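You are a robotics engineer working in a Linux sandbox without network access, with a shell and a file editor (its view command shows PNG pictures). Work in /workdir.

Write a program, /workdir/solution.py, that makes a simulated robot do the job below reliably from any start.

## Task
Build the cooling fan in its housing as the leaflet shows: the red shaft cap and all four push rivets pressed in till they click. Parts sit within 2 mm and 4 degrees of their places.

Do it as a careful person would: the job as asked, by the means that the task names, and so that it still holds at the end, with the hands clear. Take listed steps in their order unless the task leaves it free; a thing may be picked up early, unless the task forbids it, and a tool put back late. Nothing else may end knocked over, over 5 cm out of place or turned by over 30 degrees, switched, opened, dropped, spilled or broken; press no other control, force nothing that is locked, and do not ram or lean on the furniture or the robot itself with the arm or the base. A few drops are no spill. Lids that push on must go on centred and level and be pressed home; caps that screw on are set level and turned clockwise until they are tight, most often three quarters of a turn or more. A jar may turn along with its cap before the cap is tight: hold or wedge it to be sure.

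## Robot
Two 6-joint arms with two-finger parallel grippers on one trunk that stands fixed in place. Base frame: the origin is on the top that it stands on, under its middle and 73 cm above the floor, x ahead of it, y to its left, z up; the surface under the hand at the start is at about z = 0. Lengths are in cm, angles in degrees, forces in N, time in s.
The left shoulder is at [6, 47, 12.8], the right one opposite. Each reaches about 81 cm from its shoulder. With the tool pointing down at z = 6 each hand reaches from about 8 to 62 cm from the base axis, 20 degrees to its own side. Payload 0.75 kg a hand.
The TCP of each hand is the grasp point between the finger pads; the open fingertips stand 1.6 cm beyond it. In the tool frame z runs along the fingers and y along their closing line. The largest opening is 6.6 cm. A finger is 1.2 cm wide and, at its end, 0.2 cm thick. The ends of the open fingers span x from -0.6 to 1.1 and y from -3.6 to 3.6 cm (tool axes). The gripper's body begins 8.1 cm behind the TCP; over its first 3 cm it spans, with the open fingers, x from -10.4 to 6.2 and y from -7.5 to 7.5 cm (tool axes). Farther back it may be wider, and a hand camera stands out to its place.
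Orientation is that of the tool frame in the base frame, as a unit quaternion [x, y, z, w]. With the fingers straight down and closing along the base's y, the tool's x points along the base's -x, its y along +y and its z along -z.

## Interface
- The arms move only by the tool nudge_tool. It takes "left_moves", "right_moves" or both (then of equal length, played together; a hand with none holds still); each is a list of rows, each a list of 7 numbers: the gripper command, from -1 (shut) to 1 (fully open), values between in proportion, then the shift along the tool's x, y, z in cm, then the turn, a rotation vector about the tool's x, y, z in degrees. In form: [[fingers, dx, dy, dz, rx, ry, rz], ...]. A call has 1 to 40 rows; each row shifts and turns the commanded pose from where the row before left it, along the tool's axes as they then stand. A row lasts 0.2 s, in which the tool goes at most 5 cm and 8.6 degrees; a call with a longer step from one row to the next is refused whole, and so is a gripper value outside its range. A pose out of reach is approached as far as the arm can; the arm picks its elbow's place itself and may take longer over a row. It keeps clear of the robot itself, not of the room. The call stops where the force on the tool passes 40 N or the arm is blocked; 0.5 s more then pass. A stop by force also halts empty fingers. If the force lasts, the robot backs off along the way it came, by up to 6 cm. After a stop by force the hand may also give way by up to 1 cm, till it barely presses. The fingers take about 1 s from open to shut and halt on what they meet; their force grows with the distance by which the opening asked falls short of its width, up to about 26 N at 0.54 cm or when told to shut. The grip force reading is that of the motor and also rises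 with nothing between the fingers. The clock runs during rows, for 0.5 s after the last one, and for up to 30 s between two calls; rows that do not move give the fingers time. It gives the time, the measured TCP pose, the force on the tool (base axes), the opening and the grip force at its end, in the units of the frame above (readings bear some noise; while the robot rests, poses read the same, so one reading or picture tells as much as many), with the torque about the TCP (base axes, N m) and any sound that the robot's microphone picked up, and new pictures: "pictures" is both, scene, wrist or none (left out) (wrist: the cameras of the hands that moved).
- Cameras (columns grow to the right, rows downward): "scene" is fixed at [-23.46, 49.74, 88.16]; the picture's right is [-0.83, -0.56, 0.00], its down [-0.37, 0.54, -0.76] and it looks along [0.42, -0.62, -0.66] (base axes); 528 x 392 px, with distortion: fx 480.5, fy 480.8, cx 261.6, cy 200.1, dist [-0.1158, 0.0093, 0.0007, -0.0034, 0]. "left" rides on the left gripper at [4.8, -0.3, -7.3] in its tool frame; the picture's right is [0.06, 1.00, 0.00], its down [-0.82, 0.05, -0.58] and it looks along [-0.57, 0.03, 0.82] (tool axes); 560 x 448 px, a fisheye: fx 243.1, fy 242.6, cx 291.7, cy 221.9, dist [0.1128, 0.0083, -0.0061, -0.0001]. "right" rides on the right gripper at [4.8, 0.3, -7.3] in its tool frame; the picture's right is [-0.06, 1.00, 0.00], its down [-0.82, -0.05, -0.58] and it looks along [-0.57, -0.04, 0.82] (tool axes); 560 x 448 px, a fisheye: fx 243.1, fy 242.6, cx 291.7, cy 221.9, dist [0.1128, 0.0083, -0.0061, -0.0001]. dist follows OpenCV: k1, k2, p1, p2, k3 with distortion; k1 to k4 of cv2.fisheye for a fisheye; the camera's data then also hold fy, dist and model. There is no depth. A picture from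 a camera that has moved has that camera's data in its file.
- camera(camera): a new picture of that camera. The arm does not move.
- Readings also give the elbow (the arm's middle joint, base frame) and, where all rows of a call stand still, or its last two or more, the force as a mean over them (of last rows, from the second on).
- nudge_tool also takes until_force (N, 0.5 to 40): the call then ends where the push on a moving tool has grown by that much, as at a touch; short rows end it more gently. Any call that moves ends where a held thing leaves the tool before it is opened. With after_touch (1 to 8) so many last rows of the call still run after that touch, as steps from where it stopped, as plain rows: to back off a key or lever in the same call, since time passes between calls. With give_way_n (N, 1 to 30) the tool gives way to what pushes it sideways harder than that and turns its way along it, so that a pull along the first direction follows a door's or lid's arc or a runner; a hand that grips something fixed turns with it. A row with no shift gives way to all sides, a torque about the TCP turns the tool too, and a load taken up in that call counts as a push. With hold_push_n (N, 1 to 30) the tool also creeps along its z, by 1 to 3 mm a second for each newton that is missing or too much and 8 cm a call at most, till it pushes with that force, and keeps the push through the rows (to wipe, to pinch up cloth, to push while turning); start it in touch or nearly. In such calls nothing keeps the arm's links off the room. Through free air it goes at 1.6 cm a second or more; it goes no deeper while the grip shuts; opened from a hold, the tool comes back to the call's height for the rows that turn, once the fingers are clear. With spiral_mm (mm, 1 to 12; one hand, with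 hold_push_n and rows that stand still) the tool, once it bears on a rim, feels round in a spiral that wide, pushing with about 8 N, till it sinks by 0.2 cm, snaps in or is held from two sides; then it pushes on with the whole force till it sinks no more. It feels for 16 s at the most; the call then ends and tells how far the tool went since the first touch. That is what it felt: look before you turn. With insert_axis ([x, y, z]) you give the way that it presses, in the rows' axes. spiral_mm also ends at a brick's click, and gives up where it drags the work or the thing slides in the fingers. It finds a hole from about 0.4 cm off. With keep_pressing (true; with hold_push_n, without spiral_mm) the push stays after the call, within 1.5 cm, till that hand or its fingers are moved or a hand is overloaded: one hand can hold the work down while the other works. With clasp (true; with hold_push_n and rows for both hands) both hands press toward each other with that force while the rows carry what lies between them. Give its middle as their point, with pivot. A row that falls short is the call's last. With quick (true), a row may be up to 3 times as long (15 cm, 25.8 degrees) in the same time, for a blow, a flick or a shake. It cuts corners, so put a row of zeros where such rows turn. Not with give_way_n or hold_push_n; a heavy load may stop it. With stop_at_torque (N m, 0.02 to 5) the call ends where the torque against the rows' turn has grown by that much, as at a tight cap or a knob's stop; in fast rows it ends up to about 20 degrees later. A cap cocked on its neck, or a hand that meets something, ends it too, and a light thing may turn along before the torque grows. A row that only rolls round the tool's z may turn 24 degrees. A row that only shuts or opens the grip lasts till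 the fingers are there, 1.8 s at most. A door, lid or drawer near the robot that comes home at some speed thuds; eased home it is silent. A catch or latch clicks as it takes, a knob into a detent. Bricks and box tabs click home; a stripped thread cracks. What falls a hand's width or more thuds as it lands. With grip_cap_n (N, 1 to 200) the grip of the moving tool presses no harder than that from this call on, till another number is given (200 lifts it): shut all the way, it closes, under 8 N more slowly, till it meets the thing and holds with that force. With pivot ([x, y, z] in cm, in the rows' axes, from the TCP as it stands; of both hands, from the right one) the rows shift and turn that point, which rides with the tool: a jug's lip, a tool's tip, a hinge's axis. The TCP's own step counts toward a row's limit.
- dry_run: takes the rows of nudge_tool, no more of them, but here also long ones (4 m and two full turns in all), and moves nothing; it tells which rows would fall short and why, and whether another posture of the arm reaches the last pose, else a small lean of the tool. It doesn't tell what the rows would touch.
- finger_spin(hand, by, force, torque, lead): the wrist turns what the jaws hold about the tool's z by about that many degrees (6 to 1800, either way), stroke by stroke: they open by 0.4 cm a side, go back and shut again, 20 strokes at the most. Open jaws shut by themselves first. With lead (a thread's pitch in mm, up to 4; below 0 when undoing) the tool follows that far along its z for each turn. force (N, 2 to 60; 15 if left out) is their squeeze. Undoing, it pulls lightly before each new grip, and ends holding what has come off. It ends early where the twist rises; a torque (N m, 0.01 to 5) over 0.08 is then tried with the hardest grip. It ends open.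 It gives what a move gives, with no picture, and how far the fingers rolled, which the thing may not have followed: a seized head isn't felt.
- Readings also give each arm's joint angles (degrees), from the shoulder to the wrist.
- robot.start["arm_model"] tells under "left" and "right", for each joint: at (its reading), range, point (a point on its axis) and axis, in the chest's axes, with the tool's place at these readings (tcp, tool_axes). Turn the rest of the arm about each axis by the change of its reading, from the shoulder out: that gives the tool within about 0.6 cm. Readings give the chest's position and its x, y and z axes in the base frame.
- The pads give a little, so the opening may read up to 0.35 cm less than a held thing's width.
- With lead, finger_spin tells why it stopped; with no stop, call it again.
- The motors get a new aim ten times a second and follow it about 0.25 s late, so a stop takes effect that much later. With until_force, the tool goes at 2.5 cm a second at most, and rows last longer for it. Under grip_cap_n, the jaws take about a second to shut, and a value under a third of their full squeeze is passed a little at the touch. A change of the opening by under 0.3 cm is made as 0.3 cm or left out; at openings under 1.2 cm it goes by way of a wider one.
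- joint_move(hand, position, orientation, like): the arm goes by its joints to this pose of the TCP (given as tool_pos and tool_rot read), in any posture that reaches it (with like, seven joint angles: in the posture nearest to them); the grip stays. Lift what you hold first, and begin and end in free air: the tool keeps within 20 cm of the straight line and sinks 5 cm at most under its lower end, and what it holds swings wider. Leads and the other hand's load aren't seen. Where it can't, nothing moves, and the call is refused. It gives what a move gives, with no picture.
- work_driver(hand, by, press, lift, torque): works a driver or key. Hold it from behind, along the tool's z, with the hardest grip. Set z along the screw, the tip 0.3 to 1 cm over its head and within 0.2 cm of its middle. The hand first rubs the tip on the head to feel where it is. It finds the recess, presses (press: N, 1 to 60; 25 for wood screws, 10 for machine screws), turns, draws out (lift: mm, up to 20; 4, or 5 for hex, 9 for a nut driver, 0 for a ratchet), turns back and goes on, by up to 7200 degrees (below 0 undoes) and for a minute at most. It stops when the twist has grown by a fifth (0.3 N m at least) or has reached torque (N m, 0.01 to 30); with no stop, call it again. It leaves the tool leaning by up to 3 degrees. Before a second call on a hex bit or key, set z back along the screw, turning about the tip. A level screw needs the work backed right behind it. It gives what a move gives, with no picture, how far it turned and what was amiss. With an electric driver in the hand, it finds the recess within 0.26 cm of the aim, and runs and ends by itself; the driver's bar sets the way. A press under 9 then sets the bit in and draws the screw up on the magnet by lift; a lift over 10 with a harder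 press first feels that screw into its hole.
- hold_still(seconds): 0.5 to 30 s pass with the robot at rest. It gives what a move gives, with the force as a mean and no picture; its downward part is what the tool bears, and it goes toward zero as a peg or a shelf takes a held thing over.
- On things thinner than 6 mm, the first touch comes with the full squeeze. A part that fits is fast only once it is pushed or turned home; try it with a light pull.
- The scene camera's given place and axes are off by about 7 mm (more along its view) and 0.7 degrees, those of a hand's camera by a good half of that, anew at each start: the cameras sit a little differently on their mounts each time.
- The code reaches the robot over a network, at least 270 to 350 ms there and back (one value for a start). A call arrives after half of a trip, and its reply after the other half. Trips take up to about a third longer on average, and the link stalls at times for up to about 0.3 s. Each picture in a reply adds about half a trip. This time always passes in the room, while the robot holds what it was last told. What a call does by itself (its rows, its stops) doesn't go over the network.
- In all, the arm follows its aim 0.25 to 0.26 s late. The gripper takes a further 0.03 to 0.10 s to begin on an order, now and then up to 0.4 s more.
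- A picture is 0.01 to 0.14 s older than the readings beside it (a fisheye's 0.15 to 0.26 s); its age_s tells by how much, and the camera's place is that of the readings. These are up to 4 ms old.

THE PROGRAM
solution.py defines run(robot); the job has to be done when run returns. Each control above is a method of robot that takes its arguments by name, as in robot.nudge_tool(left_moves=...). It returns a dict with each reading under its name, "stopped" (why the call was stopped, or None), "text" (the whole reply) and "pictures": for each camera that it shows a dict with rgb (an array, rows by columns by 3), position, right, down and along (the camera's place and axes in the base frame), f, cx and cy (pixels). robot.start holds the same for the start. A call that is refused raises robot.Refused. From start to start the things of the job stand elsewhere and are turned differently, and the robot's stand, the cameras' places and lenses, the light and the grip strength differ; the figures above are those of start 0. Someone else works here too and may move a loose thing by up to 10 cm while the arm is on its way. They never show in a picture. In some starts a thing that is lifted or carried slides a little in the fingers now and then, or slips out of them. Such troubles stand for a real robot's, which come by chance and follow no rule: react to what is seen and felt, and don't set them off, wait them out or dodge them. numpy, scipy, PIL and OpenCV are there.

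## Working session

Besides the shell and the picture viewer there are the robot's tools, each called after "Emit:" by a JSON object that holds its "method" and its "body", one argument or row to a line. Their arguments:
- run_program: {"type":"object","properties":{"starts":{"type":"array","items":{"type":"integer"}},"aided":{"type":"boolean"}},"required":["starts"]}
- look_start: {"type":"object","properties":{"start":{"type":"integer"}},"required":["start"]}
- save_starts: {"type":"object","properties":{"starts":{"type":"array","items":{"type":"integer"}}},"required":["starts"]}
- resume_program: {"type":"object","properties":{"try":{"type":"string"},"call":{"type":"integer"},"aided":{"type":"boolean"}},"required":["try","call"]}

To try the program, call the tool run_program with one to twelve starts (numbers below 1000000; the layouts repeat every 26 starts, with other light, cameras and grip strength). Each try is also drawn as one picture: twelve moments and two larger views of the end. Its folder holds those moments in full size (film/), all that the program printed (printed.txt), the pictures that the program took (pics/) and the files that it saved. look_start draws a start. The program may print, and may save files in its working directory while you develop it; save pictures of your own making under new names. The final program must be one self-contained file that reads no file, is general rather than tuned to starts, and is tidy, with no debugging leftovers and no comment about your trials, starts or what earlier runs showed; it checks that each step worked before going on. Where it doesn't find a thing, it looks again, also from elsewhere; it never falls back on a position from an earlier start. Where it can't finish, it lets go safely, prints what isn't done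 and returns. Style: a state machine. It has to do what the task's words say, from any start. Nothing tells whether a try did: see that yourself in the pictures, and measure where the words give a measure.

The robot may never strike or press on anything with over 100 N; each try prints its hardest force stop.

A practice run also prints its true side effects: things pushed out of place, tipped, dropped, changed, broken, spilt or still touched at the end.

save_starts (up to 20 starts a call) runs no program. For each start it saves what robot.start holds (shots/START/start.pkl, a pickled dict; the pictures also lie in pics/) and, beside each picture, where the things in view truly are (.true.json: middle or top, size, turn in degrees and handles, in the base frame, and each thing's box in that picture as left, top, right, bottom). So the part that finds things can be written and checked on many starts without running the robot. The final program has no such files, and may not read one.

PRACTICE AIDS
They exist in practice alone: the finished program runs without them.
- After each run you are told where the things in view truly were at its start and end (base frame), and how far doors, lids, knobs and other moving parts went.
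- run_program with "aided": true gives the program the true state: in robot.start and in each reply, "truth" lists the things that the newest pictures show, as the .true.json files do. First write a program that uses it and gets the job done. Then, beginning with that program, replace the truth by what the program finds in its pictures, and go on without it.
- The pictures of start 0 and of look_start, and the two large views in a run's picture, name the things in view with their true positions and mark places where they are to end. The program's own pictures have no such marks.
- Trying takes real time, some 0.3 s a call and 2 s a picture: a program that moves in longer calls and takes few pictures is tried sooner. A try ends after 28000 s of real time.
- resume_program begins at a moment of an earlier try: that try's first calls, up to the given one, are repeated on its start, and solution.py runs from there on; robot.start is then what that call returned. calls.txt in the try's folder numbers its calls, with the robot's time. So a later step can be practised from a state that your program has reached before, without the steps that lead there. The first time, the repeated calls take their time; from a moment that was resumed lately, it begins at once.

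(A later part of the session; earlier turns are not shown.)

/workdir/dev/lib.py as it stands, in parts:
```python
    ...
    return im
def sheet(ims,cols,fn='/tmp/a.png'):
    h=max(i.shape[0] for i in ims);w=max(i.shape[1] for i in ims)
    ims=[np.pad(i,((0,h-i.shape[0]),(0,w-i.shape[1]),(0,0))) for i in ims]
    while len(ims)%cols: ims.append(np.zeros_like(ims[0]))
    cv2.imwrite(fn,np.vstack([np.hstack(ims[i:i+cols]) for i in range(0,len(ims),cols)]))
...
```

View /workdir/runs/034_start108/film.png

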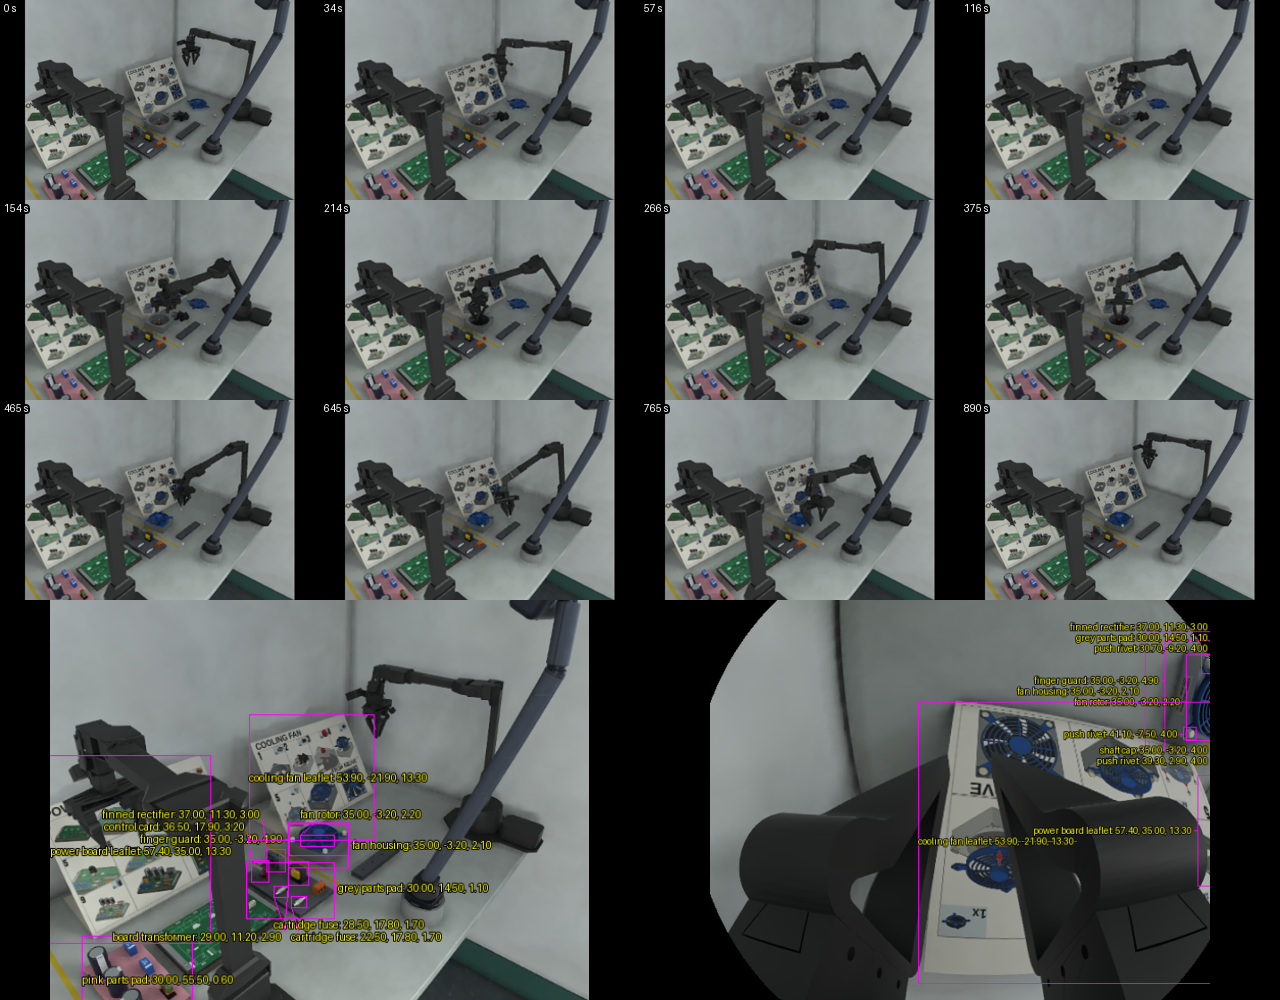

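```bash
cd /workdir; for s in 108 110 111; do echo == $s; ls runs/034_start$s runs/034_start$s/film; ls runs/034_start$s/pics | tail -4; tail -5 runs/034_start$s/calls.txt | cut -c1-300; done; grep -c -i "click\|snap" runs/034_start*/calls.txt
```

```text
== 108
runs/034_start108:
calls.txt
film
film.png
pics
printed.txt
solution.py

runs/034_start108/film:
00_0s.png
01_34s.png
02_57s.png
03_116s.png
04_154s.png
05_214s.png
06_266s.png
07_375s.png
08_465s.png
09_645s.png
10_765s.png
11_890s.png
543_right.json
543_right.png
558_right.json
558_right.png
505 880.0 s joint_move
506 881.2 s nudge_tool
507 882.2 s nudge_tool
508 882.7 s dry_run
509 889.8 s nudge_tool
== 110
runs/034_start110:
calls.txt
film
film.png
pics
printed.txt
solution.py

runs/034_start110/film:
00_0s.png
01_36s.png
02_61s.png
03_111s.png
04_146s.png
05_211s.png
06_268s.png
07_370s.png
08_456s.png
09_626s.png
10_740s.png
11_856s.png
507_right.json
507_right.png
521_right.json
521_right.png
468 846.2 s joint_move
469 847.5 s nudge_tool
470 848.6 s nudge_tool
471 849.2 s dry_run
472 855.5 s nudge_tool
== 111
runs/034_start111:
calls.txt
film
film.png
pics
printed.txt
solution.py

runs/034_start111/film:
00_0s.png
01_21s.png
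02_57s.png
03_97s.png
04_141s.png
05_208s.png
06_287s.png
07_416s.png
08_515s.png
09_637s.png
10_876s.png
11_924s.png
541_right.json
541_right.png
559_right.json
559_right.png
509 916.4 s joint_move
510 917.6 s nudge_tool
511 918.6 s nudge_tool
512 919.1 s dry_run
513 923.5 s nudge_tool
runs/034_start104/calls.txt:0
runs/034_start105/calls.txt:0
runs/034_start106/calls.txt:0
runs/034_start107/calls.txt:0
runs/034_start108/calls.txt:0
runs/034_start109/calls.txt:0
runs/034_start110/calls.txt:0
runs/034_start111/calls.txt:0
```

```bash
cd /workdir; cat > dev/lastpics.py <<'EOF'
import sys, glob, cv2, numpy as np
rows=[]
for d in sys.argv[2:]:
    fs=sorted(glob.glob(d+'/pics/*_right.png'), key=lambda p:int(p.split('/')[-1].split('_')[0]))[-2:]
    ims=[cv2.imread(f) for f in fs]
    for im,f in zip(ims,fs): cv2.putText(im,f.split('/')[1]+' '+f.split('/')[-1],(5,15),0,0.5,(0,255,255),1)
    rows.append(np.hstack(ims))
cv2.imwrite(sys.argv[1],np.vstack(rows))
EOF
python dev/lastpics.py /tmp/last.png runs/034_start108 runs/034_start111; sed -n 2040,2134p solution.py
```

```text
            if not seen:
                raise Trouble(f"the {self.part.name} is not seen in the fingers")
            self.fan = levelled(fit.pose)
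            self.goal = shift(*NUDGES[self.tries % len(NUDGES)]) @ fit.pose @ self.seat @ inverse(self.held)
            self.hand.settle(shift(z=lift) @ self.goal, self.nose)
        return State.INSERT

    def insert(self):
        part = self.part
        self.let_down(self.goal, part.steps)
        if self.clicked or self.height_over_goal() < part.slack:
            return State.PRESS if part.small else State.RELEASE
        self.tries += 1
        self.hand.glide(shift(z=part.lifts[0]) @ self.goal, free=False)
        return State.ALIGN if self.tries < len(NUDGES) else State.SET_DOWN

    def press(self):
        self.press_until_click(self.nose, HELD_PUSH)
        if not self.clicked:
            self.hand.take_aim()
        return State.RELEASE

    def release(self):
        """After a click the grip eases while the hand still bears down, or it would pull as the arm springs back."""
        hand, self.held = self.hand, None
        hand.grip(hand.width + 0.35 if self.part.small else self.part.release)
        hand.take_aim()
        self.lift()
        hand.open(self.part.release)
        return State.CHECK

    def check(self):
        view = self.hand.look()
        fit = self.fit_fan(view, outer_edges if self.part is GUARD else self.fan_edges)
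        if fit.good(0.5, 25):
            self.fan = fit.pose
        seen, self.fan = self.sees_seated(view), levelled(self.fan)
        if self.clicked if self.part.small else seen:
            return self.note_fitted()
        print(f"CHECK: the {self.part.name} is not home")
        return State.PUSH_HOME if seen else self.note_lost(self.fan @ self.seat)

    def push_home(self):
        part, seats = self.part, [self.seat]
        if self.hand.pops:      # it may be an earlier rivet that has come loose
            seats += [shift(*hole, RIVET_SEAT) for hole in self.filled_holes]
        for seat in seats:
            if not self.clicked:
                self.push_on(carry(self.fan @ seat, Z * part.outline[:, 2].max()))
        self.hand.grip(part.release)
        if self.clicked:
            return State.CHECK
        print(f"PUSH_HOME: the {part.name} does not click")
        self.pushes += 1
        if self.pushes < 4:
            return self.note_lost(self.fan @ self.seat)
        self.silent.append(part)
        return self.note_fitted()

    def recover(self):
        hand = self.hand
        self.mishaps += 1
        if self.held is not None and self.mishaps > 2:      # what cannot be put down is let go of
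            self.held, self.fan_lost = None, True
        hand.grip(hand.opening if hand.opening or self.held is not None else min(hand.width + 1.2, FULL_OPENING))
        if self.held is not None and self.seat is not None and self.clicked:
            return State.RELEASE
        lost = None if self.thing is None or self.holding else self.thing.place
        if self.held is not None and not self.holding:
            lost, self.held = hand.tool @ self.held, None
        height = carry(hand.tool, TIP)[2]
        if height < 10:
            self.lift(2 if self.holding else 11 - height)
        else:
            hand.take_aim()
        if self.calibration.finger_fit is None:
            return State.LEARN_FINGERS
        if self.holding:
            return State.SET_DOWN
        return State.SURVEY if lost is None or self.fan_lost else self.note_lost(lost)

    def finish(self):
        try:
            self.go_to_lookout(*LOOKOUTS[4])
        except (Trouble, self.robot.Refused) as trouble:
            print(f"FINISH: {trouble}")
        missing = [part.name for part in (ROTOR, CAP, GUARD) if part not in self.fitted]
        missing += [f"{len(self.empty_holes)} of the {len(HOLES)} push rivets"] * bool(self.empty_holes)
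        missing += [f"a {part.name} that has not clicked" for part in self.silent]
        print("Not done: " + ", ".join(missing) + "." if missing else "The fan is built.")
        return State.DONE


def run(robot):
    Job(robot).run()
```

View /tmp/last.png

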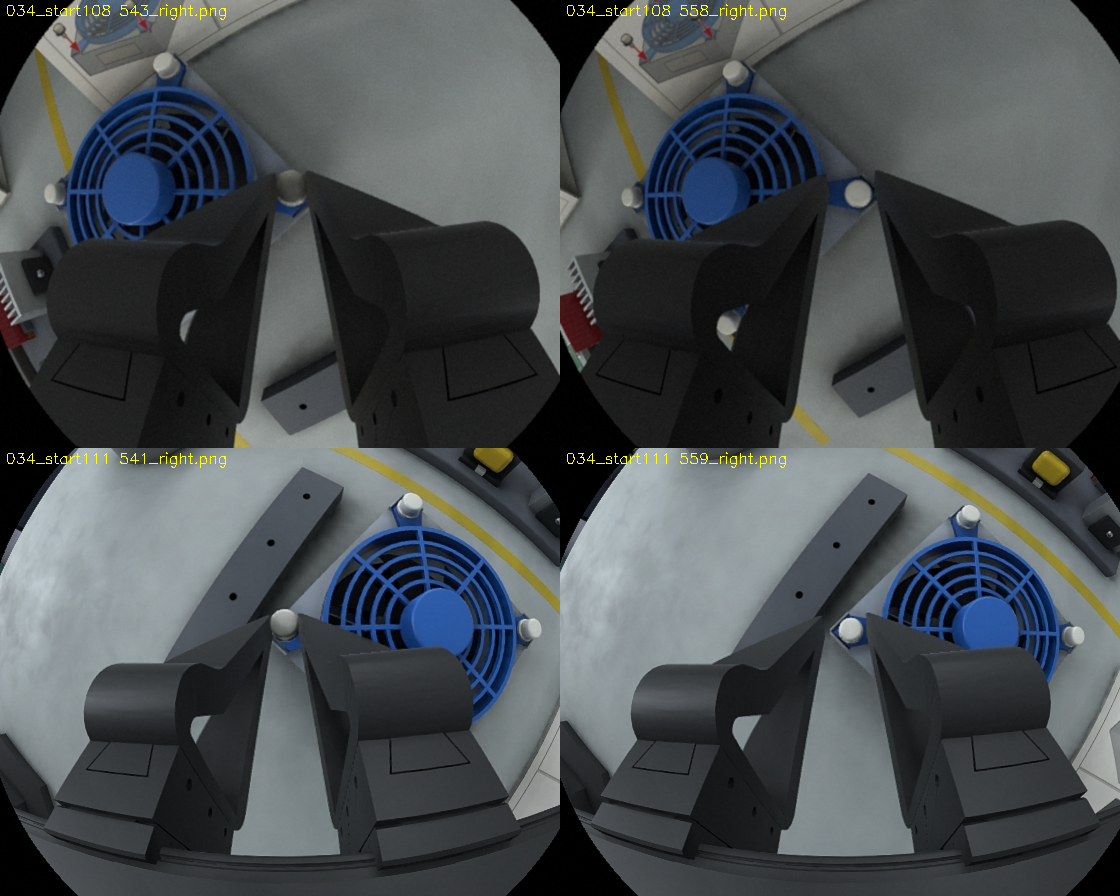

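```bash
cd /workdir; python - <<'EOF'
import cv2, numpy as np, glob
im=cv2.imread('runs/034_start111/film/11_924s.png'); print(im.shape)
a=cv2.resize(im[180:290,225:345],None,fx=5,fy=5,interpolation=cv2.INTER_CUBIC)
fs=sorted(glob.glob('runs/034_start111/pics/*_right.png'), key=lambda p:int(p.split('/')[-1].split('_')[0]))
print([f.split('/')[-1][:3] for f in fs[-14:]])
cv2.imwrite('/tmp/a.png',a)
fs=sorted(glob.glob('runs/034_start110/film/*.png'))
tiles=[]
for f in fs:
    im=cv2.imread(f); t=cv2.resize(im[130:300,190:390],None,fx=1.6,fy=1.6,interpolation=cv2.INTER_CUBIC)
    cv2.putText(t,f.split('/')[-1],(5,15),0,0.5,(0,255,255),1); tiles.append(t)
cv2.imwrite('/tmp/b.png',np.vstack([np.hstack(tiles[i:i+4]) for i in (0,4,8)]))
EOF
```

```text
(400, 640, 3)
['401', '415', '418', '433', '438', '462', '477', '484', '499', '503', '526', '539', '541', '559']
```

View /tmp/a.png

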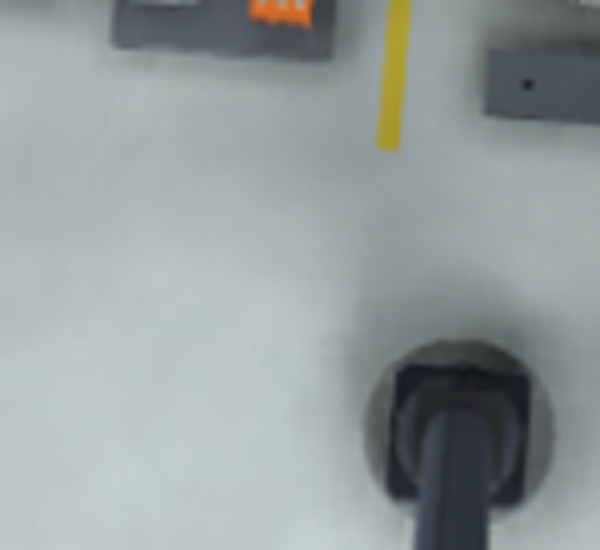

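View /tmp/b.png

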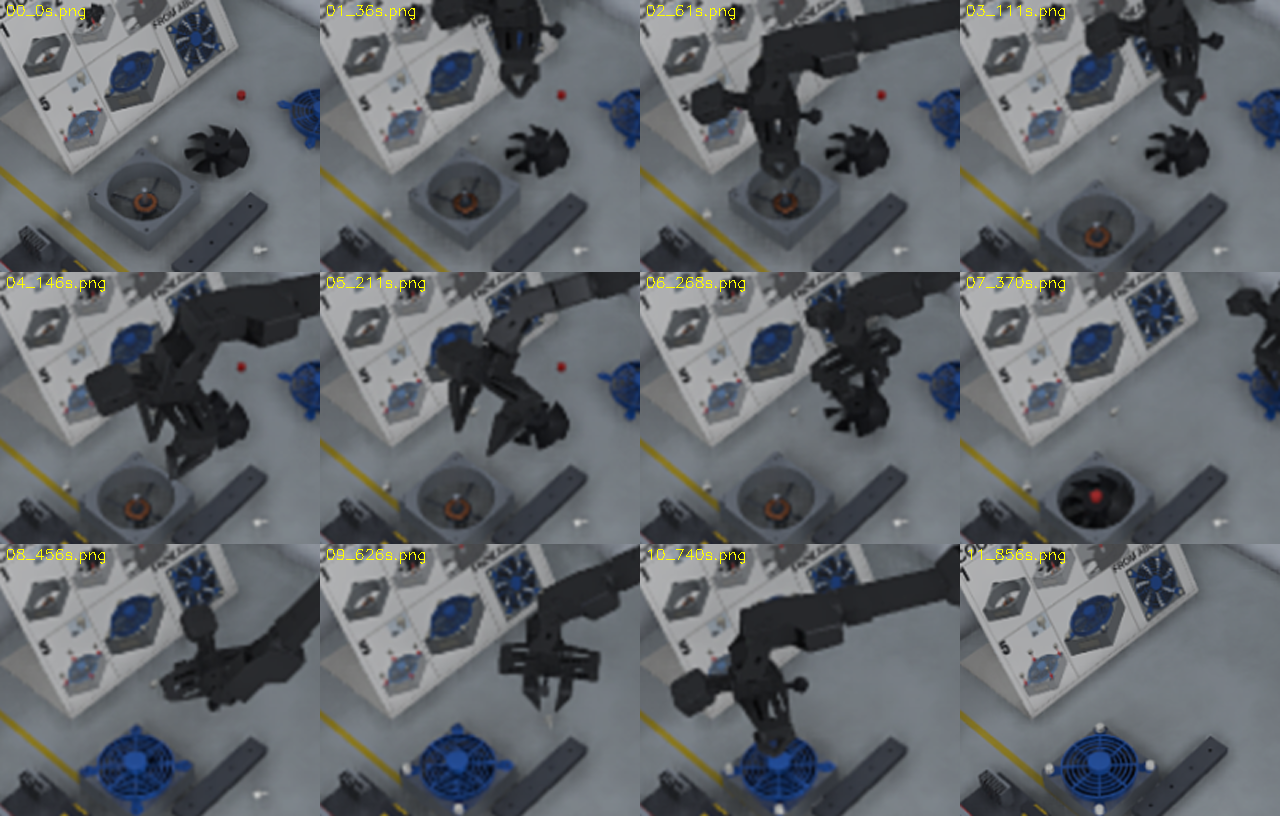

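```bash
cd /workdir; python - <<'EOF'
import cv2
im=cv2.imread('runs/034_start111/film/11_924s.png')
cv2.imwrite('/tmp/a.png',cv2.resize(im[40:240,200:460],None,fx=4,fy=4,interpolation=cv2.INTER_CUBIC))
EOF
grep -n "LOOKOUTS" solution.py; sed -n 1425,1620p solution.py
```

```text
1408:LOOKOUTS = [(15, 27, -22), (60, 27, -22), (72, 38, 0), (42, 38, 0),     # the arm's swing, its reach, the hand's lean
1855:        for swing, reach, lean in LOOKOUTS:
2123:            self.go_to_lookout(*LOOKOUTS[4])
    SURVEY = auto()         # look over the table and find the housing
    CALIBRATE = auto()      # look at the housing from all round, to learn the arm's errors
    REVISIT = auto()        # look at the housing closely again
    MAP = auto()            # find the loose parts and whatever is in the way
    CHOOSE = auto()         # take up the leaflet's next step
    SEEK = auto()           # look from all round where a part may have fallen or been moved to
    APPROACH = auto()       # hover over the part and see exactly how it lies
    SLIDE_FAN = auto()      # draw the fan away from a part that has fallen too close to it
    GRASP = auto()
    SET_DOWN = auto()       # lay the part where it can be taken again in a better grip
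    CARRY = auto()
    ALIGN = auto()
    INSERT = auto()
    PRESS = auto()          # press the held part until it clicks
    RELEASE = auto()
    CHECK = auto()          # see that the part sits in the fan
    PUSH_HOME = auto()      # press a part that has not clicked with the shut fingertips
    RECOVER = auto()
    FINISH = auto()
    DONE = auto()


class Job:
    def __init__(self, robot):
        self.robot = robot
        self.hand = Hand(robot)
        self.calibration = self.hand.calibration
        self.shoulder = self.hand.arm.shoulder
        self.structure = [post(np.eye(4), 5, 100), post(shift(*self.shoulder[:2]), 10.3, 13),
                          Solid(shift(y=self.shoulder[1] - SIDE_ROOM - 50), 500, 50, 100)]
        self.views = []
        self.boards = []
        self.boxes = []
        self.loose = []
        self.fitted = []
        self.silent = []                        # fitted parts that no push has made click
        self.empty_holes = list(HOLES)
        self.fan = None                         # the housing's pose
        self.fan_lost = False
        self.slid = np.zeros(3)                 # how far the hand has slid it
        self.slide = None
        self.thing = None                       # the part at hand
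        self.grip = None
        self.held = None                        # its pose in the tool frame
        self.seat = None                        # its pose to be, in the housing's frame
        self.goal = None                        # the tool's pose that puts it there
        self.last_seen = None                   # where it was when it got lost
        self.leads = []                         # places where it may be
        self.empty_places = deque(maxlen=8)
        self.failed_grips = deque(maxlen=8)
        self.effort = self.rounds = self.tries = self.looks = self.pushes = self.mishaps = 0

    def run(self):
        state = State.PREPARE
        while state is not State.DONE:
            self.effort += 1
            if self.effort > PATIENCE and self.held is None:
                state = State.FINISH
            try:
                state = getattr(self, state.name.lower())()
            except (Trouble, self.robot.Refused, ValueError) as trouble:
                print(f"{state.name}: {trouble}")
                state = State.RECOVER

    # ----- what is known -----

    @property
    def part(self):
        return STEPS[len(self.fitted)] if len(self.fitted) < len(STEPS) else None

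    @property
    def calibrated(self):
        return len(self.calibration.sightings) >= SIGHTINGS

    @property
    def fan_edges(self):
        return guarded_edges if GUARD in self.fitted else frame_edges if self.fitted else housing_edges

    @property
    def clicked(self):
        """Whether the part at hand has been heard to go home, and all those before it are still home."""
        return self.hand.clicks - self.hand.pops > sum(part.small for part in self.fitted) - len(self.silent)

    @property
    def holding(self):
        return self.held is not None and self.hand.width > ANY_WIDTH[0]

    @property
    def nose(self):
        """The held part's leading point, in the tool frame."""
        return carry(self.held, Z * self.part.outline[:, 2].min())

    @property
    def filled_holes(self):
        return [hole for hole in HOLES if hole not in self.empty_holes]

    def fan_solids(self):
        if self.fan is None:
            return []
        if self.fan_lost:
            return [post(self.fan, 19, GUARD_SEAT + KNOB_TOP)]
        cylinders = [(0, 0, SHANK_RADIUS, SHAFT_TOP)]
        cylinders += [(x, y, radius, part.seat + top) for part in self.fitted[:3] for x, y, radius, _, top in part.body]
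        cylinders += [(*hole, FLANGE_RADIUS, RIVET_SEAT + HEAD_TOP) for hole in self.filled_holes]
        return [Solid(self.fan, HOUSING_HALF, HOUSING_HALF, HOUSING_TOP, bore=BORE_RADIUS),
                *(post(self.fan @ shift(x, y), radius, top) for x, y, radius, top in cylinders)]

    def solids(self, fan=True):
        """Everything on the table but the part at hand; a leaflet not yet found is put right behind the housing."""
        boards = self.boards or ([] if self.fan is None else [board(shift(self.fan[0, 3] + 8, self.fan[1, 3]))])
        loose = [solid for thing in self.loose if thing is not self.thing for solid in thing.solids()]
        return self.structure + boards + self.boxes + loose + (self.fan_solids() if fan else [])

    def screens(self):
        """The solids that are tall and full enough to hide a part; the leaflets without their safety margin."""
        leaflets = [Solid(solid.where, *solid.core, -0.5) for solid in self.boards]
        return leaflets + [box for box in self.boxes if box.top > SLAB_TOP] + self.fan_solids()[:1]

    def supports(self):
        """The solids that a part may come to lie on."""
        return [solid for solid in self.solids() if solid not in self.structure + self.boards]

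    def load(self):
        """Points on the outside of the held part, in the tool frame."""
        return None if self.held is None else carry(self.held, self.part.outline[::2])

    def height_over_goal(self):
        return (carry(self.hand.tool, self.nose) - carry(self.goal, self.nose))[2]

    def seat_of(self, where):
        """The seat that the part stands in at this pose, if any."""
        part, local = self.part, inverse(self.fan) @ where
        angle = min(part.seat_turns, key=lambda angle: abs(wrapped(angle - heading(local[:3, 0]))))
        seat = min((placed(*middle, part.seat, angle) for middle in (HOLES if part is RIVET else [(0, 0)])),
                   key=lambda seat: apart(seat, local))
        off = np.array([apart(seat, local), local[2, 3] - part.seat, angle_between(local[:3, 2], Z)])
        square = part is not GUARD or angle_between(local[:3, 0], seat[:3, 0]) < 2
        return seat if square and (off < part.seating).all() else None

    def is_fitted_rivet(self, where):
        middle = carry(inverse(self.fan) @ where, Z * RIVET.middle)
        return any(np.linalg.norm(middle - [*hole, RIVET_SEAT + RIVET.middle]) < 1.5 for hole in self.filled_holes)

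    def note_fitted(self):
        if self.part is RIVET:
            self.empty_holes.remove(tuple(self.seat[:2, 3]))
        self.fitted.append(self.part)
        self.effort, self.pushes, self.leads, self.last_seen = 0, 0, [], None
        return State.CHOOSE

    def note_lost(self, where):
        self.last_seen = where
        self.leads.insert(0, where)
        return State.SEEK

    # ----- moving -----

    def awkwardness(self, tools, opening, solids, wanted, load=None):
        return awkwardness(self.calibration, tools, opening, solids, wanted, load)

    def detour(self, tools):
        return np.nan_to_num(np.linalg.norm(self.calibration.joints(tools) - self.hand.joints, axis=-1)) / 400

    def grip_costs(self, grips):
        """What each grip costs: by its kind, for want of room, and for being like one that has failed."""
        middle = carry(self.thing.pose, Z * self.part.middle)
        solids = [solid for solid in self.solids()      # but for low ones that it lies among, like the blades
                  if solid.distance(middle) > 0.2 or not 0 < solid.top < 3]
        tools, openings = np.array([grip.tool for grip in grips]), np.array([grip.opening for grip in grips])
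        costs = np.array([grip.cost for grip in grips])
        for failed in self.failed_grips:
            costs += 2 * np.exp(-(((tools - failed)[:, :3] * [3, 3, 3, 0.5]) ** 2).sum((1, 2)))
        for opening, height in product(set(openings), (0, HOVER)):
            chosen = openings == opening
            costs[chosen] += self.awkwardness(shift(z=height) @ tools[chosen], opening, solids, 1.0)
        return costs

    def freeing_slide(self, grips, cost):
        """A short slide of the fan that leaves clearly more room for these grips, if there is one."""
        fan, best = self.fan, None
        if not (self.fitted and self.thing.flat and self.fan_solids()[0].distance(self.thing.place[:3, 3]) < 4):
            return None
        walls = carry(fan, np.vstack([HOUSING_FEET[:, POINT], *(np.array([[*hole, 0]]) * 1.15 for hole in HOLES)]) + Z)
        solids = self.solids(fan=False) + self.thing.solids()
        needed = np.minimum([solid.distance(walls).min() - 0.05 for solid in solids], 0.4)
        for angle, length in product(range(-195, -74, 15), (2, 3, 4)):
            step = length * turn(Z * angle)[:3, 0]
            swept = walls + np.linspace(0, step, 4)[:, None]
            if np.linalg.norm(self.slid + step) < MOST_SLIDE and all(
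                    solid.distance(swept).min() > least for solid, least in zip(solids, needed)):
                self.fan = shift(*step) @ fan
                eased = self.grip_costs(grips).min() + length / 4
                cost, best = (eased, step) if eased < cost - (2 if best is None else 0) else (cost, best)
        self.fan = fan
        return best
```

View /tmp/a.png

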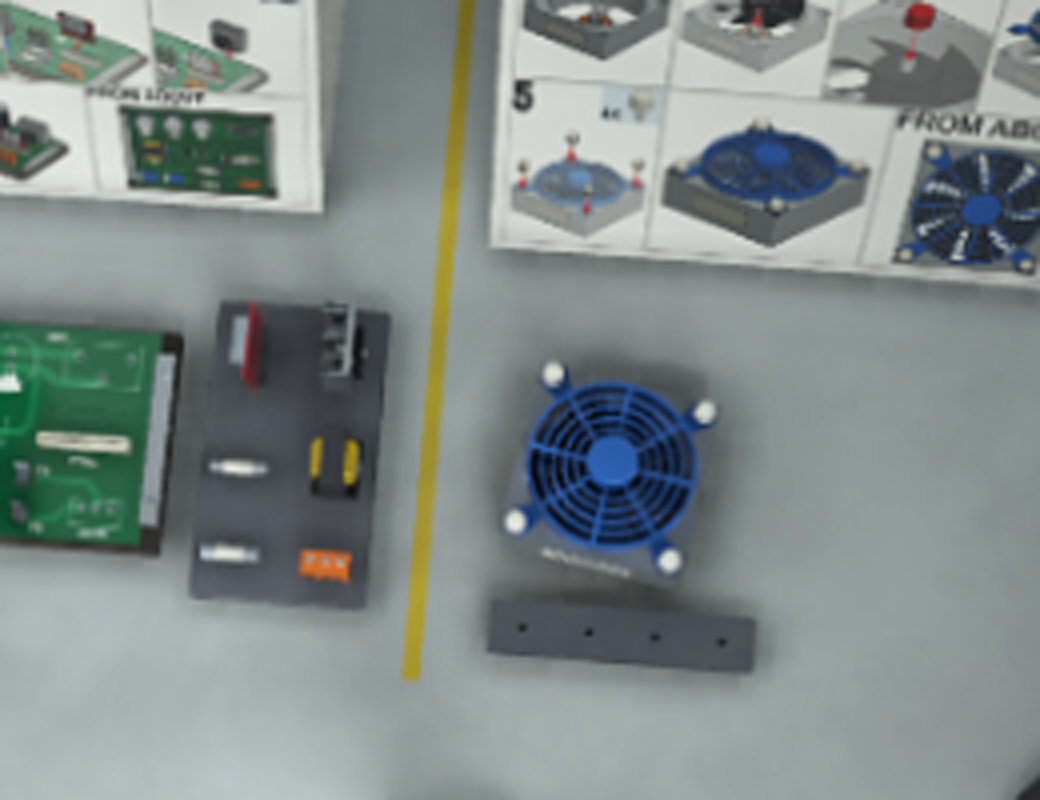

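Emit:
{"method": "run_program", "body": {
  "starts": [112,113,114,115,116,117,118,119]
}}

```text
start 112: the program ran to its end; ended at 657 s after 408 calls; force stops 0; side effects: none; picture: runs/035_start112/film.png
truly, at the start (base frame, cm): fan housing middle [37.6, -1.5, 2.1], turned 71.0 degrees; fan rotor middle [36.1, -21.9, 1.2], turned -93.0 degrees; finger guard middle [27.4, -38.0, 1.4], turned -101.0 degrees; shaft cap middle [42.5, -39.7, 0.6], turned 132.0 degrees; push rivet middle [25.8, -23.2, 0.7], turned -32.0 degrees; push rivet middle [23.6, -1.3, 0.7], turned 17.0 degrees; push rivet middle [17.8, -34.5, 0.7], turned 116.0 degrees; push rivet middle [23.7, -6.3, 0.7], turned -34.0 degrees; pink parts pad middle [30.0, 55.5, 0.6], turned -90.0 degrees; power board leaflet middle [57.4, 35.0, 13.3], turned -90.0 degrees; control card middle [36.5, 17.9, 3.2], turned 180.0 degrees; cartridge fuse middle [28.5, 17.8, 1.7], turned -90.0 degrees; cartridge fuse middle [22.5, 17.8, 1.7], turned -90.0 degrees; cooling fan leaflet middle [57.5, -23.4, 13.3], turned -89.0 degrees; grey parts pad middle [30.0, 14.5, 1.1], turned -90.0 degrees; finned rectifier middle [37.0, 11.3, 3.0], turned 0.0 degrees
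truly, at the end (base frame, cm): fan housing middle [36.9, -2.2, 2.1], turned 71.0 degrees; fan rotor middle [36.9, -2.2, 2.2], turned -61.0 degrees; finger guard middle [36.9, -2.2, 4.9], turned 161.0 degrees; shaft cap middle [36.9, -2.2, 4.0], turned -172.0 degrees; push rivet middle [43.6, 1.1, 4.0], turned -172.0 degrees; push rivet middle [40.1, -8.9, 4.0], turned -56.0 degrees; push rivet middle [30.2, -5.4, 4.0], turned 139.0 degrees; push rivet middle [33.7, 4.5, 4.0], turned -49.0 degrees; pink parts pad middle [30.0, 55.5, 0.6], turned -90.0 degrees; power board leaflet middle [57.4, 35.0, 13.3], turned -90.0 degrees; cooling fan leaflet middle [57.5, -23.4, 13.3], turned -89.0 degrees; control card middle [36.5, 17.9, 3.2], turned 180.0 degrees; cartridge fuse middle [28.5, 17.8, 1.7], turned -90.0 degrees; cartridge fuse middle [22.5, 17.8, 1.7], turned -90.0 degrees; grey parts pad middle [30.0, 14.5, 1.1], turned -90.0 degrees; finned rectifier middle [37.0, 11.3, 3.0], turned 0.0 degrees
The fan is built.

start 113: the program ran to its end; ended at 889 s after 482 calls; force stops 0; side effects: none; picture: runs/035_start113/film.png
truly, at the start (base frame, cm): fan housing middle [39.5, -0.3, 2.1], turned 177.0 degrees; fan rotor middle [41.0, -23.1, 1.2], turned -95.0 degrees; finger guard middle [25.6, -32.4, 1.4], turned -176.0 degrees; shaft cap middle [15.4, -9.4, 0.6], turned 129.0 degrees; push rivet middle [37.4, -14.1, 0.7], turned 125.0 degrees; push rivet middle [17.8, -19.9, 0.7], turned 21.0 degrees; push rivet middle [42.6, -12.0, 0.7], turned -81.0 degrees; push rivet middle [32.0, -21.5, 0.7], turned -123.0 degrees; board transformer middle [34.0, 11.2, 2.9], turned 0.0 degrees; finned rectifier middle [42.0, 11.3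, 3.0], turned 0.0 degrees; terminal block middle [27.0, 11.2, 2.0], turned -90.0 degrees; control card middle [41.5, 17.9, 3.2], turned 180.0 degrees; grey parts pad middle [35.0, 14.5, 1.1], turned -90.0 degrees; cartridge fuse middle [33.5, 17.8, 1.7], turned -90.0 degrees; cartridge fuse middle [27.5, 17.8, 1.7], turned -90.0 degrees; rivet rack middle [24.0, -9.0, 0.8], turned -90.0 degrees
truly, at the end (base frame, cm): fan housing middle [39.3, -0.3, 2.1], turned 177.0 degrees; fan rotor middle [39.3, -0.3, 2.2], turned -30.0 degrees; finger guard middle [39.3, -0.3, 4.9], turned 87.0 degrees; shaft cap middle [39.3, -0.3, 4.0], turned 51.0 degrees; push rivet middle [34.3, 5.2, 4.0], turned 176.0 degrees; push rivet middle [44.3, -5.8, 4.0], turned -92.0 degrees; push rivet middle [44.8, 4.7, 4.0], turned -155.0 degrees; push rivet middle [33.8, -5.3, 4.0], turned -40.0 degrees; cooling fan leaflet middle [61.2, -26.8, 13.3], turned -86.0 degrees; pink parts pad middle [35.0, 55.5, 0.6], turned -90.0 degrees; control card middle [41.5, 17.9, 3.2], turned 180.0 degrees; power board leaflet middle [62.4, 35.0, 13.3], turned -90.0 degrees; cartridge fuse middle [33.5, 17.8, 1.7], turned -90.0 degrees; cartridge fuse middle [27.5, 17.8, 1.7], turned -90.0 degrees; grey parts pad middle [35.0, 14.5, 1.1], turned -90.0 degrees; board transformer middle [34.0, 11.2, 2.9], turned 0.0 degrees
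CHECK: the finger guard is not home
The fan is built.

start 114: the program ran to its end; ended at 806 s after 468 calls; force stops 0; side effects: none; picture: runs/035_start114/film.png
truly, at the start (base frame, cm): fan housing middle [35.6, -5.4, 2.1], turned 89.0 degrees; fan rotor middle [39.2, -23.8, 1.2], turned -92.0 degrees; finger guard middle [32.0, -39.6, 1.4], turned 24.0 degrees; shaft cap middle [43.6, -37.1, 0.6], turned 116.0 degrees; push rivet middle [19.2, -2.2, 0.7], turned 148.0 degrees; push rivet middle [20.6, -27.4, 0.7], turned 137.0 degrees; push rivet middle [11.4, 1.1, 0.7], turned -43.0 degrees; push rivet middle [30.5, -18.0, 0.7], turned -52.0 degrees; board transformer middle [34.0, 11.2, 2.9], turned 0.0 degrees; finned rectifier middle [42.0, 11.3, 3.0], turned 0.0 degrees; terminal block middle [27.0, 11.2, 2.0], turned -90.0 degrees; grey parts pad middle [35.0, 14.5, 1.1], turned -90.0 degrees; control card middle [41.5, 17.9, 3.2], turned 180.0 degrees; cartridge fuse middle [33.5, 17.8, 1.7], turned -90.0 degrees; cartridge fuse middle [27.5, 17.8, 1.7], turned -90.0 degrees; rivet rack middle [24.0, -9.0, 0.8], turned -90.0 degrees
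truly, at the end (base frame, cm): fan housing middle [36.6, -0.3, 2.1], turned 85.0 degrees; fan rotor middle [36.6, -0.3, 2.2], turned -92.0 degrees; finger guard middle [36.6, -0.4, 4.9], turned 85.0 degrees; shaft cap middle [36.6, -0.3, 4.0], turned -162.0 degrees; push rivet middle [31.0, -5.1, 4.0], turned 152.0 degrees; push rivet middle [41.4, -6.0, 4.0], turned -58.0 degrees; push rivet middle [31.8, 5.3, 4.0], turned -62.0 degrees; push rivet middle [42.3, 4.5, 4.0], turned -136.0 degrees; cooling fan leaflet middle [58.0, -27.3, 13.3], turned -89.0 degrees; pink parts pad middle [35.0, 55.5, 0.6], turned -90.0 degrees; control card middle [41.5, 17.9, 3.2], turned 180.0 degrees; power board leaflet middle [62.4, 35.0, 13.3], turned -90.0 degrees; cartridge fuse middle [33.5, 17.8, 1.7], turned -90.0 degrees; cartridge fuse middle [27.5, 17.8, 1.7], turned -90.0 degrees; grey parts pad middle [35.0, 14.5, 1.1], turned -90.0 degrees; board transformer middle [34.0, 11.2, 2.9], turned 0.0 degrees
CHECK: the push rivet is not home
The fan is built.

start 115: the program ran to its end; ended at 774 s after 467 calls; force stops 0; side effects: none; picture: runs/035_start115/film.png
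truly, at the start (base frame, cm): fan housing middle [37.8, -3.4, 2.1], turned 19.0 degrees; fan rotor middle [36.1, -21.4, 1.2], turned -72.0 degrees; finger guard middle [18.8, -29.9, 1.4], turned 8.0 degrees; shaft cap middle [7.2, -8.9, 0.6], turned -82.0 degrees; push rivet middle [25.5, -9.0, 0.7], turned -66.0 degrees; push rivet middle [13.1, -0.9, 0.7], turned 159.0 degrees; push rivet middle [41.7, -32.8, 0.7], turned -2.0 degrees; push rivet middle [14.5, -18.7, 0.7], turned 65.0 degrees; power board leaflet middle [57.4, 35.0, 13.3], turned -90.0 degrees; pink parts pad middle [30.0, 55.5, 0.6], turned -90.0 degrees; cooling fan leaflet middle [57.1, -22.7, 13.3], turned -90.0 degrees; control card middle [36.5, 17.9, 3.2], turned 180.0 degrees; cartridge fuse middle [28.5, 17.8, 1.7], turned -90.0 degrees; cartridge fuse middle [22.5, 17.8, 1.7], turned -90.0 degrees; grey parts pad middle [30.0, 14.5, 1.1], turned -90.0 degrees; finned rectifier middle [37.0, 11.3, 3.0], turned 0.0 degrees
truly, at the end (base frame, cm): fan housing middle [37.6, -3.9, 2.1], turned 17.0 degrees; fan rotor middle [37.6, -3.9, 2.2], turned -84.0 degrees; finger guard middle [37.6, -3.9, 4.9], turned 107.0 degrees; shaft cap middle [37.6, -3.9, 4.0], turned -131.0 degrees; push rivet middle [41.1, 2.7, 4.0], turned -117.0 degrees; push rivet middle [34.1, -10.4, 4.0], turned 164.0 degrees; push rivet middle [44.2, -7.3, 4.0], turned -87.0 degrees; push rivet middle [31.0, -0.4, 4.0], turned -138.0 degrees; power board leaflet middle [57.4, 35.0, 13.3], turned -90.0 degrees; cooling fan leaflet middle [57.1, -22.7, 13.3], turned -90.0 degrees; pink parts pad middle [30.0, 55.5, 0.6], turned -90.0 degrees; control card middle [36.5, 17.9, 3.2], turned 180.0 degrees; cartridge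 fuse middle [28.5, 17.8, 1.7], turned -90.0 degrees; cartridge fuse middle [22.5, 17.8, 1.7], turned -90.0 degrees; grey parts pad middle [30.0, 14.5, 1.1], turned -90.0 degrees; finned rectifier middle [37.0, 11.3, 3.0], turned 0.0 degrees
CHECK: the push rivet is not home
CHECK: the push rivet is not home
The fan is built.

start 116: the program ran to its end; ended at 739 s after 431 calls; force stops 0; side effects: none; picture: runs/035_start116/film.png
truly, at the start (base frame, cm): fan housing middle [36.8, -3.4, 2.1], turned -161.0 degrees; fan rotor middle [31.3, -18.4, 1.2], turned -89.0 degrees; finger guard middle [37.8, -40.6, 1.4], turned -145.0 degrees; shaft cap middle [6.9, -23.5, 0.6], turned 83.0 degrees; push rivet middle [9.8, -11.6, 0.7], turned -39.0 degrees; push rivet middle [35.5, -26.6, 0.7], turned -13.0 degrees; push rivet middle [13.3, -26.3, 0.7], turned 172.0 degrees; push rivet middle [26.3, 1.7, 0.7], turned 104.0 degrees; pink parts pad middle [30.0, 55.5, 0.6], turned -90.0 degrees; power board leaflet middle [57.4, 35.0, 13.3], turned -90.0 degrees; control card middle [36.5, 17.9, 3.2], turned 180.0 degrees; cartridge fuse middle [28.5, 17.8, 1.7], turned -90.0 degrees; cartridge fuse middle [22.5, 17.8, 1.7], turned -90.0 degrees; grey parts pad middle [30.0, 14.5, 1.1], turned -90.0 degrees; finned rectifier middle [37.0, 11.3, 3.0], turned 0.0 degrees; board transformer middle [29.0, 11.2, 2.9], turned 0.0 degrees
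truly, at the end (base frame, cm): fan housing middle [36.7, -4.1, 2.1], turned -162.0 degrees; fan rotor middle [36.7, -4.1, 2.2], turned -69.0 degrees; finger guard middle [36.7, -4.1, 4.9], turned -162.0 degrees; shaft cap middle [36.7, -4.1, 4.0], turned 36.0 degrees; push rivet middle [30.0, -0.7, 4.0], turned -39.0 degrees; push rivet middle [40.0, 2.6, 4.0], turned -103.0 degrees; push rivet middle [43.3, -7.4, 4.0], turned 163.0 degrees; push rivet middle [33.3, -10.7, 4.0], turned 143.0 degrees; pink parts pad middle [30.0, 55.5, 0.6], turned -90.0 degrees; power board leaflet middle [57.4, 35.0, 13.3], turned -90.0 degrees; cooling fan leaflet middle [57.4, -22.0, 13.3], turned -90.0 degrees; control card middle [36.5, 17.9, 3.2], turned 180.0 degrees; cartridge fuse middle [28.5, 17.8, 1.7], turned -90.0 degrees; cartridge fuse middle [22.5, 17.8, 1.7], turned -90.0 degrees; grey parts pad middle [30.0, 14.5, 1.1], turned -90.0 degrees; finned rectifier middle [37.0, 11.3, 3.0], turned 0.0 degrees
The fan is built.

start 117: the program ran to its end; ended at 755 s after 441 calls; force stops 0; side effects: none; picture: runs/035_start117/film.png
truly, at the start (base frame, cm): fan housing middle [42.7, -6.4, 2.1], turned 89.0 degrees; fan rotor middle [41.3, -20.8, 1.2], turned -98.0 degrees; finger guard middle [42.3, -37.0, 1.4], turned 107.0 degrees; shaft cap middle [17.4, -25.0, 0.6], turned 91.0 degrees; push rivet middle [29.3, -12.8, 0.7], turned 101.0 degrees; push rivet middle [30.0, -25.0, 0.7], turned 101.0 degrees; push rivet middle [26.2, 4.0, 0.7], turned 59.0 degrees; push rivet middle [30.9, -2.2, 0.7], turned 90.0 degrees; board transformer middle [34.0, 11.2, 2.9], turned 0.0 degrees; finned rectifier middle [42.0, 11.3, 3.0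], turned 0.0 degrees; terminal block middle [27.0, 11.2, 2.0], turned -90.0 degrees; control card middle [41.5, 17.9, 3.2], turned 180.0 degrees; grey parts pad middle [35.0, 14.5, 1.1], turned -90.0 degrees; cartridge fuse middle [33.5, 17.8, 1.7], turned -90.0 degrees; cartridge fuse middle [27.5, 17.8, 1.7], turned -90.0 degrees; rivet rack middle [24.0, -9.0, 0.8], turned -90.0 degrees
truly, at the end (base frame, cm): fan housing middle [42.8, -6.8, 2.1], turned 90.0 degrees; fan rotor middle [42.8, -6.8, 2.2], turned -56.0 degrees; finger guard middle [42.8, -6.8, 4.9], turned 0.0 degrees; shaft cap middle [42.8, -6.8, 4.0], turned 91.0 degrees; push rivet middle [48.1, -12.0, 4.0], turned 138.0 degrees; push rivet middle [48.0, -1.5, 4.0], turned -154.0 degrees; push rivet middle [37.6, -12.0, 4.0], turned 143.0 degrees; push rivet middle [37.5, -1.5, 4.0], turned 171.0 degrees; pink parts pad middle [35.0, 55.5, 0.6], turned -90.0 degrees; cooling fan leaflet middle [61.7, -19.3, 13.3], turned -88.0 degrees; control card middle [41.5, 17.9, 3.2], turned 180.0 degrees; power board leaflet middle [62.4, 35.0, 13.3], turned -90.0 degrees; cartridge fuse middle [33.5, 17.8, 1.7], turned -90.0 degrees; cartridge fuse middle [27.5, 17.8, 1.7], turned -90.0 degrees; grey parts pad middle [35.0, 14.5, 1.1], turned -90.0 degrees; board transformer middle [34.0, 11.2, 2.9], turned 0.0 degrees
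The fan is built.

start 118: the program ran to its end; ended at 746 s after 420 calls; force stops 0; side effects: none; picture: runs/035_start118/film.png
truly, at the start (base frame, cm): fan housing middle [43.4, -3.2, 2.1], turned 83.0 degrees; fan rotor middle [42.4, -19.3, 1.2], turned -107.0 degrees; finger guard middle [27.3, -40.1, 1.4], turned -5.0 degrees; shaft cap middle [30.9, -24.3, 0.6], turned 71.0 degrees; push rivet middle [21.6, 9.6, 0.7], turned -149.0 degrees; push rivet middle [32.2, -0.5, 0.7], turned 148.0 degrees; push rivet middle [22.1, -22.4, 0.7], turned -98.0 degrees; push rivet middle [17.5, -17.5, 0.7], turned -108.0 degrees; pink parts pad middle [35.0, 55.5, 0.6], turned -90.0 degrees; power board leaflet middle [62.4, 35.0, 13.3], turned -90.0 degrees; control card middle [41.5, 17.9, 3.2], turned 180.0 degrees; cartridge fuse middle [33.5, 17.8, 1.7], turned -90.0 degrees; cartridge fuse middle [27.5, 17.8, 1.7], turned -90.0 degrees; grey parts pad middle [35.0, 14.5, 1.1], turned -90.0 degrees; finned rectifier middle [42.0, 11.3, 3.0], turned 0.0 degrees; board transformer middle [34.0, 11.2, 2.9], turned 0.0 degrees
truly, at the end (base frame, cm): fan housing middle [43.1, -3.7, 2.1], turned 84.0 degrees; fan rotor middle [43.1, -3.7, 2.2], turned -123.0 degrees; finger guard middle [43.1, -3.8, 4.9], turned 174.0 degrees; push rivet middle [37.3, -8.4, 4.0], turned 180.0 degrees; push rivet middle [47.7, -9.5, 4.0], turned -78.0 degrees; push rivet middle [38.4, 2.0, 4.0], turned -173.0 degrees; push rivet middle [48.8, 1.0, 4.0], turned -137.0 degrees; pink parts pad middle [35.0, 55.5, 0.6], turned -90.0 degrees; power board leaflet middle [62.4, 35.0, 13.3], turned -90.0 degrees; cooling fan leaflet middle [61.7,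 -22.6, 13.3], turned -90.0 degrees; control card middle [41.5, 17.9, 3.2], turned 180.0 degrees; cartridge fuse middle [33.5, 17.8, 1.7], turned -90.0 degrees; cartridge fuse middle [27.5, 17.8, 1.7], turned -90.0 degrees; grey parts pad middle [35.0, 14.5, 1.1], turned -90.0 degrees; finned rectifier middle [42.0, 11.3, 3.0], turned 0.0 degrees; board transformer middle [34.0, 11.2, 2.9], turned 0.0 degrees
The fan is built.

start 119: the program ran to its end; ended at 821 s after 464 calls; force stops 0; side effects: none; picture: runs/035_start119/film.png
truly, at the start (base frame, cm): fan housing middle [36.0, -4.4, 2.1], turned -51.0 degrees; fan rotor middle [35.6, -21.6, 1.2], turned -71.0 degrees; finger guard middle [30.0, -36.5, 1.4], turned -90.0 degrees; shaft cap middle [21.4, -45.4, 0.6], turned -65.0 degrees; push rivet middle [6.7, -28.9, 0.7], turned -152.0 degrees; push rivet middle [23.5, -21.5, 0.7], turned -24.0 degrees; push rivet middle [18.2, 5.5, 0.7], turned 136.0 degrees; push rivet middle [24.2, -5.7, 0.7], turned 79.0 degrees; board transformer middle [29.0, 11.2, 2.9], turned 0.0 degrees; finned rectifier middle [37.0, 11.3, 3.0], turned 0.0 degrees; terminal block middle [22.0, 11.2, 2.0], turned -90.0 degrees; rivet rack middle [19.0, -9.0, 0.8], turned -90.0 degrees; grey parts pad middle [30.0, 14.5, 1.1], turned -90.0 degrees; control card middle [36.5, 17.9, 3.2], turned 180.0 degrees; cartridge fuse middle [28.5, 17.8, 1.7], turned -90.0 degrees; cartridge fuse middle [22.5, 17.8, 1.7], turned -90.0 degrees
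truly, at the end (base frame, cm): fan housing middle [36.1, -4.5, 2.1], turned -51.0 degrees; fan rotor middle [36.1, -4.4, 2.2], turned -57.0 degrees; finger guard middle [36.1, -4.5, 4.9], turned -51.0 degrees; shaft cap middle [36.1, -4.5, 4.0], turned 57.0 degrees; push rivet middle [35.3, -11.8, 4.0], turned 157.0 degrees; push rivet middle [36.9, 2.9, 4.0], turned -80.0 degrees; push rivet middle [43.4, -5.3, 4.0], turned 155.0 degrees; push rivet middle [28.7, -3.7, 4.0], turned -161.0 degrees; cooling fan leaflet middle [57.1, -23.5, 13.3], turned -91.0 degrees; power board leaflet middle [57.4, 35.0, 13.3], turned -90.0 degrees; pink parts pad middle [30.0, 55.5, 0.6], turned -90.0 degrees; control card middle [36.5, 17.9, 3.2], turned 180.0 degrees; cartridge fuse middle [28.5, 17.8, 1.7], turned -90.0 degrees; cartridge fuse middle [22.5, 17.8, 1.7], turned -90.0 degrees; grey parts pad middle [30.0, 14.5, 1.1], turned -90.0 degrees; finned rectifier middle [37.0, 11.3, 3.0], turned 0.0 degrees
The fan is built.
```

```bash
cd /workdir; python - <<'EOF'
import cv2, numpy as np, glob
def num(p): return int(p.split('/')[-1].split('_')[0])
fs=sorted(glob.glob('runs/035_start118/pics/*_right.png'), key=num)
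red=[]
for f in fs:
    im=cv2.imread(f).astype(int); r=((im[...,2]>1.8*im[...,1])&(im[...,2]>1.8*im[...,0])&(im[...,2]>70))[120:260,230:360].sum()
    red.append((num(f),int(r)))
big=[n for n,r in red if r>120]; print(big)
pick=[f for f in fs if num(f)>=big[-1]][:1]
prev=[f for f in fs if num(f)<big[-1]][-1:]
a=np.hstack([cv2.imread(f) for f in prev+pick])
tiles=[]
for f in sorted(glob.glob('runs/035_start114/film/*.png'))[:8]:
    t=cv2.resize(cv2.imread(f),(280,208),interpolation=cv2.INTER_AREA); cv2.putText(t,f.split('/')[-1],(5,15),0,0.5,(0,255,255),1); tiles.append(t)
cv2.imwrite('/tmp/a.png',np.vstack([a,np.hstack(tiles[:4]),np.hstack(tiles[4:])]))
EOF
```

```text
[43, 131, 142, 146, 149, 168, 404]
```

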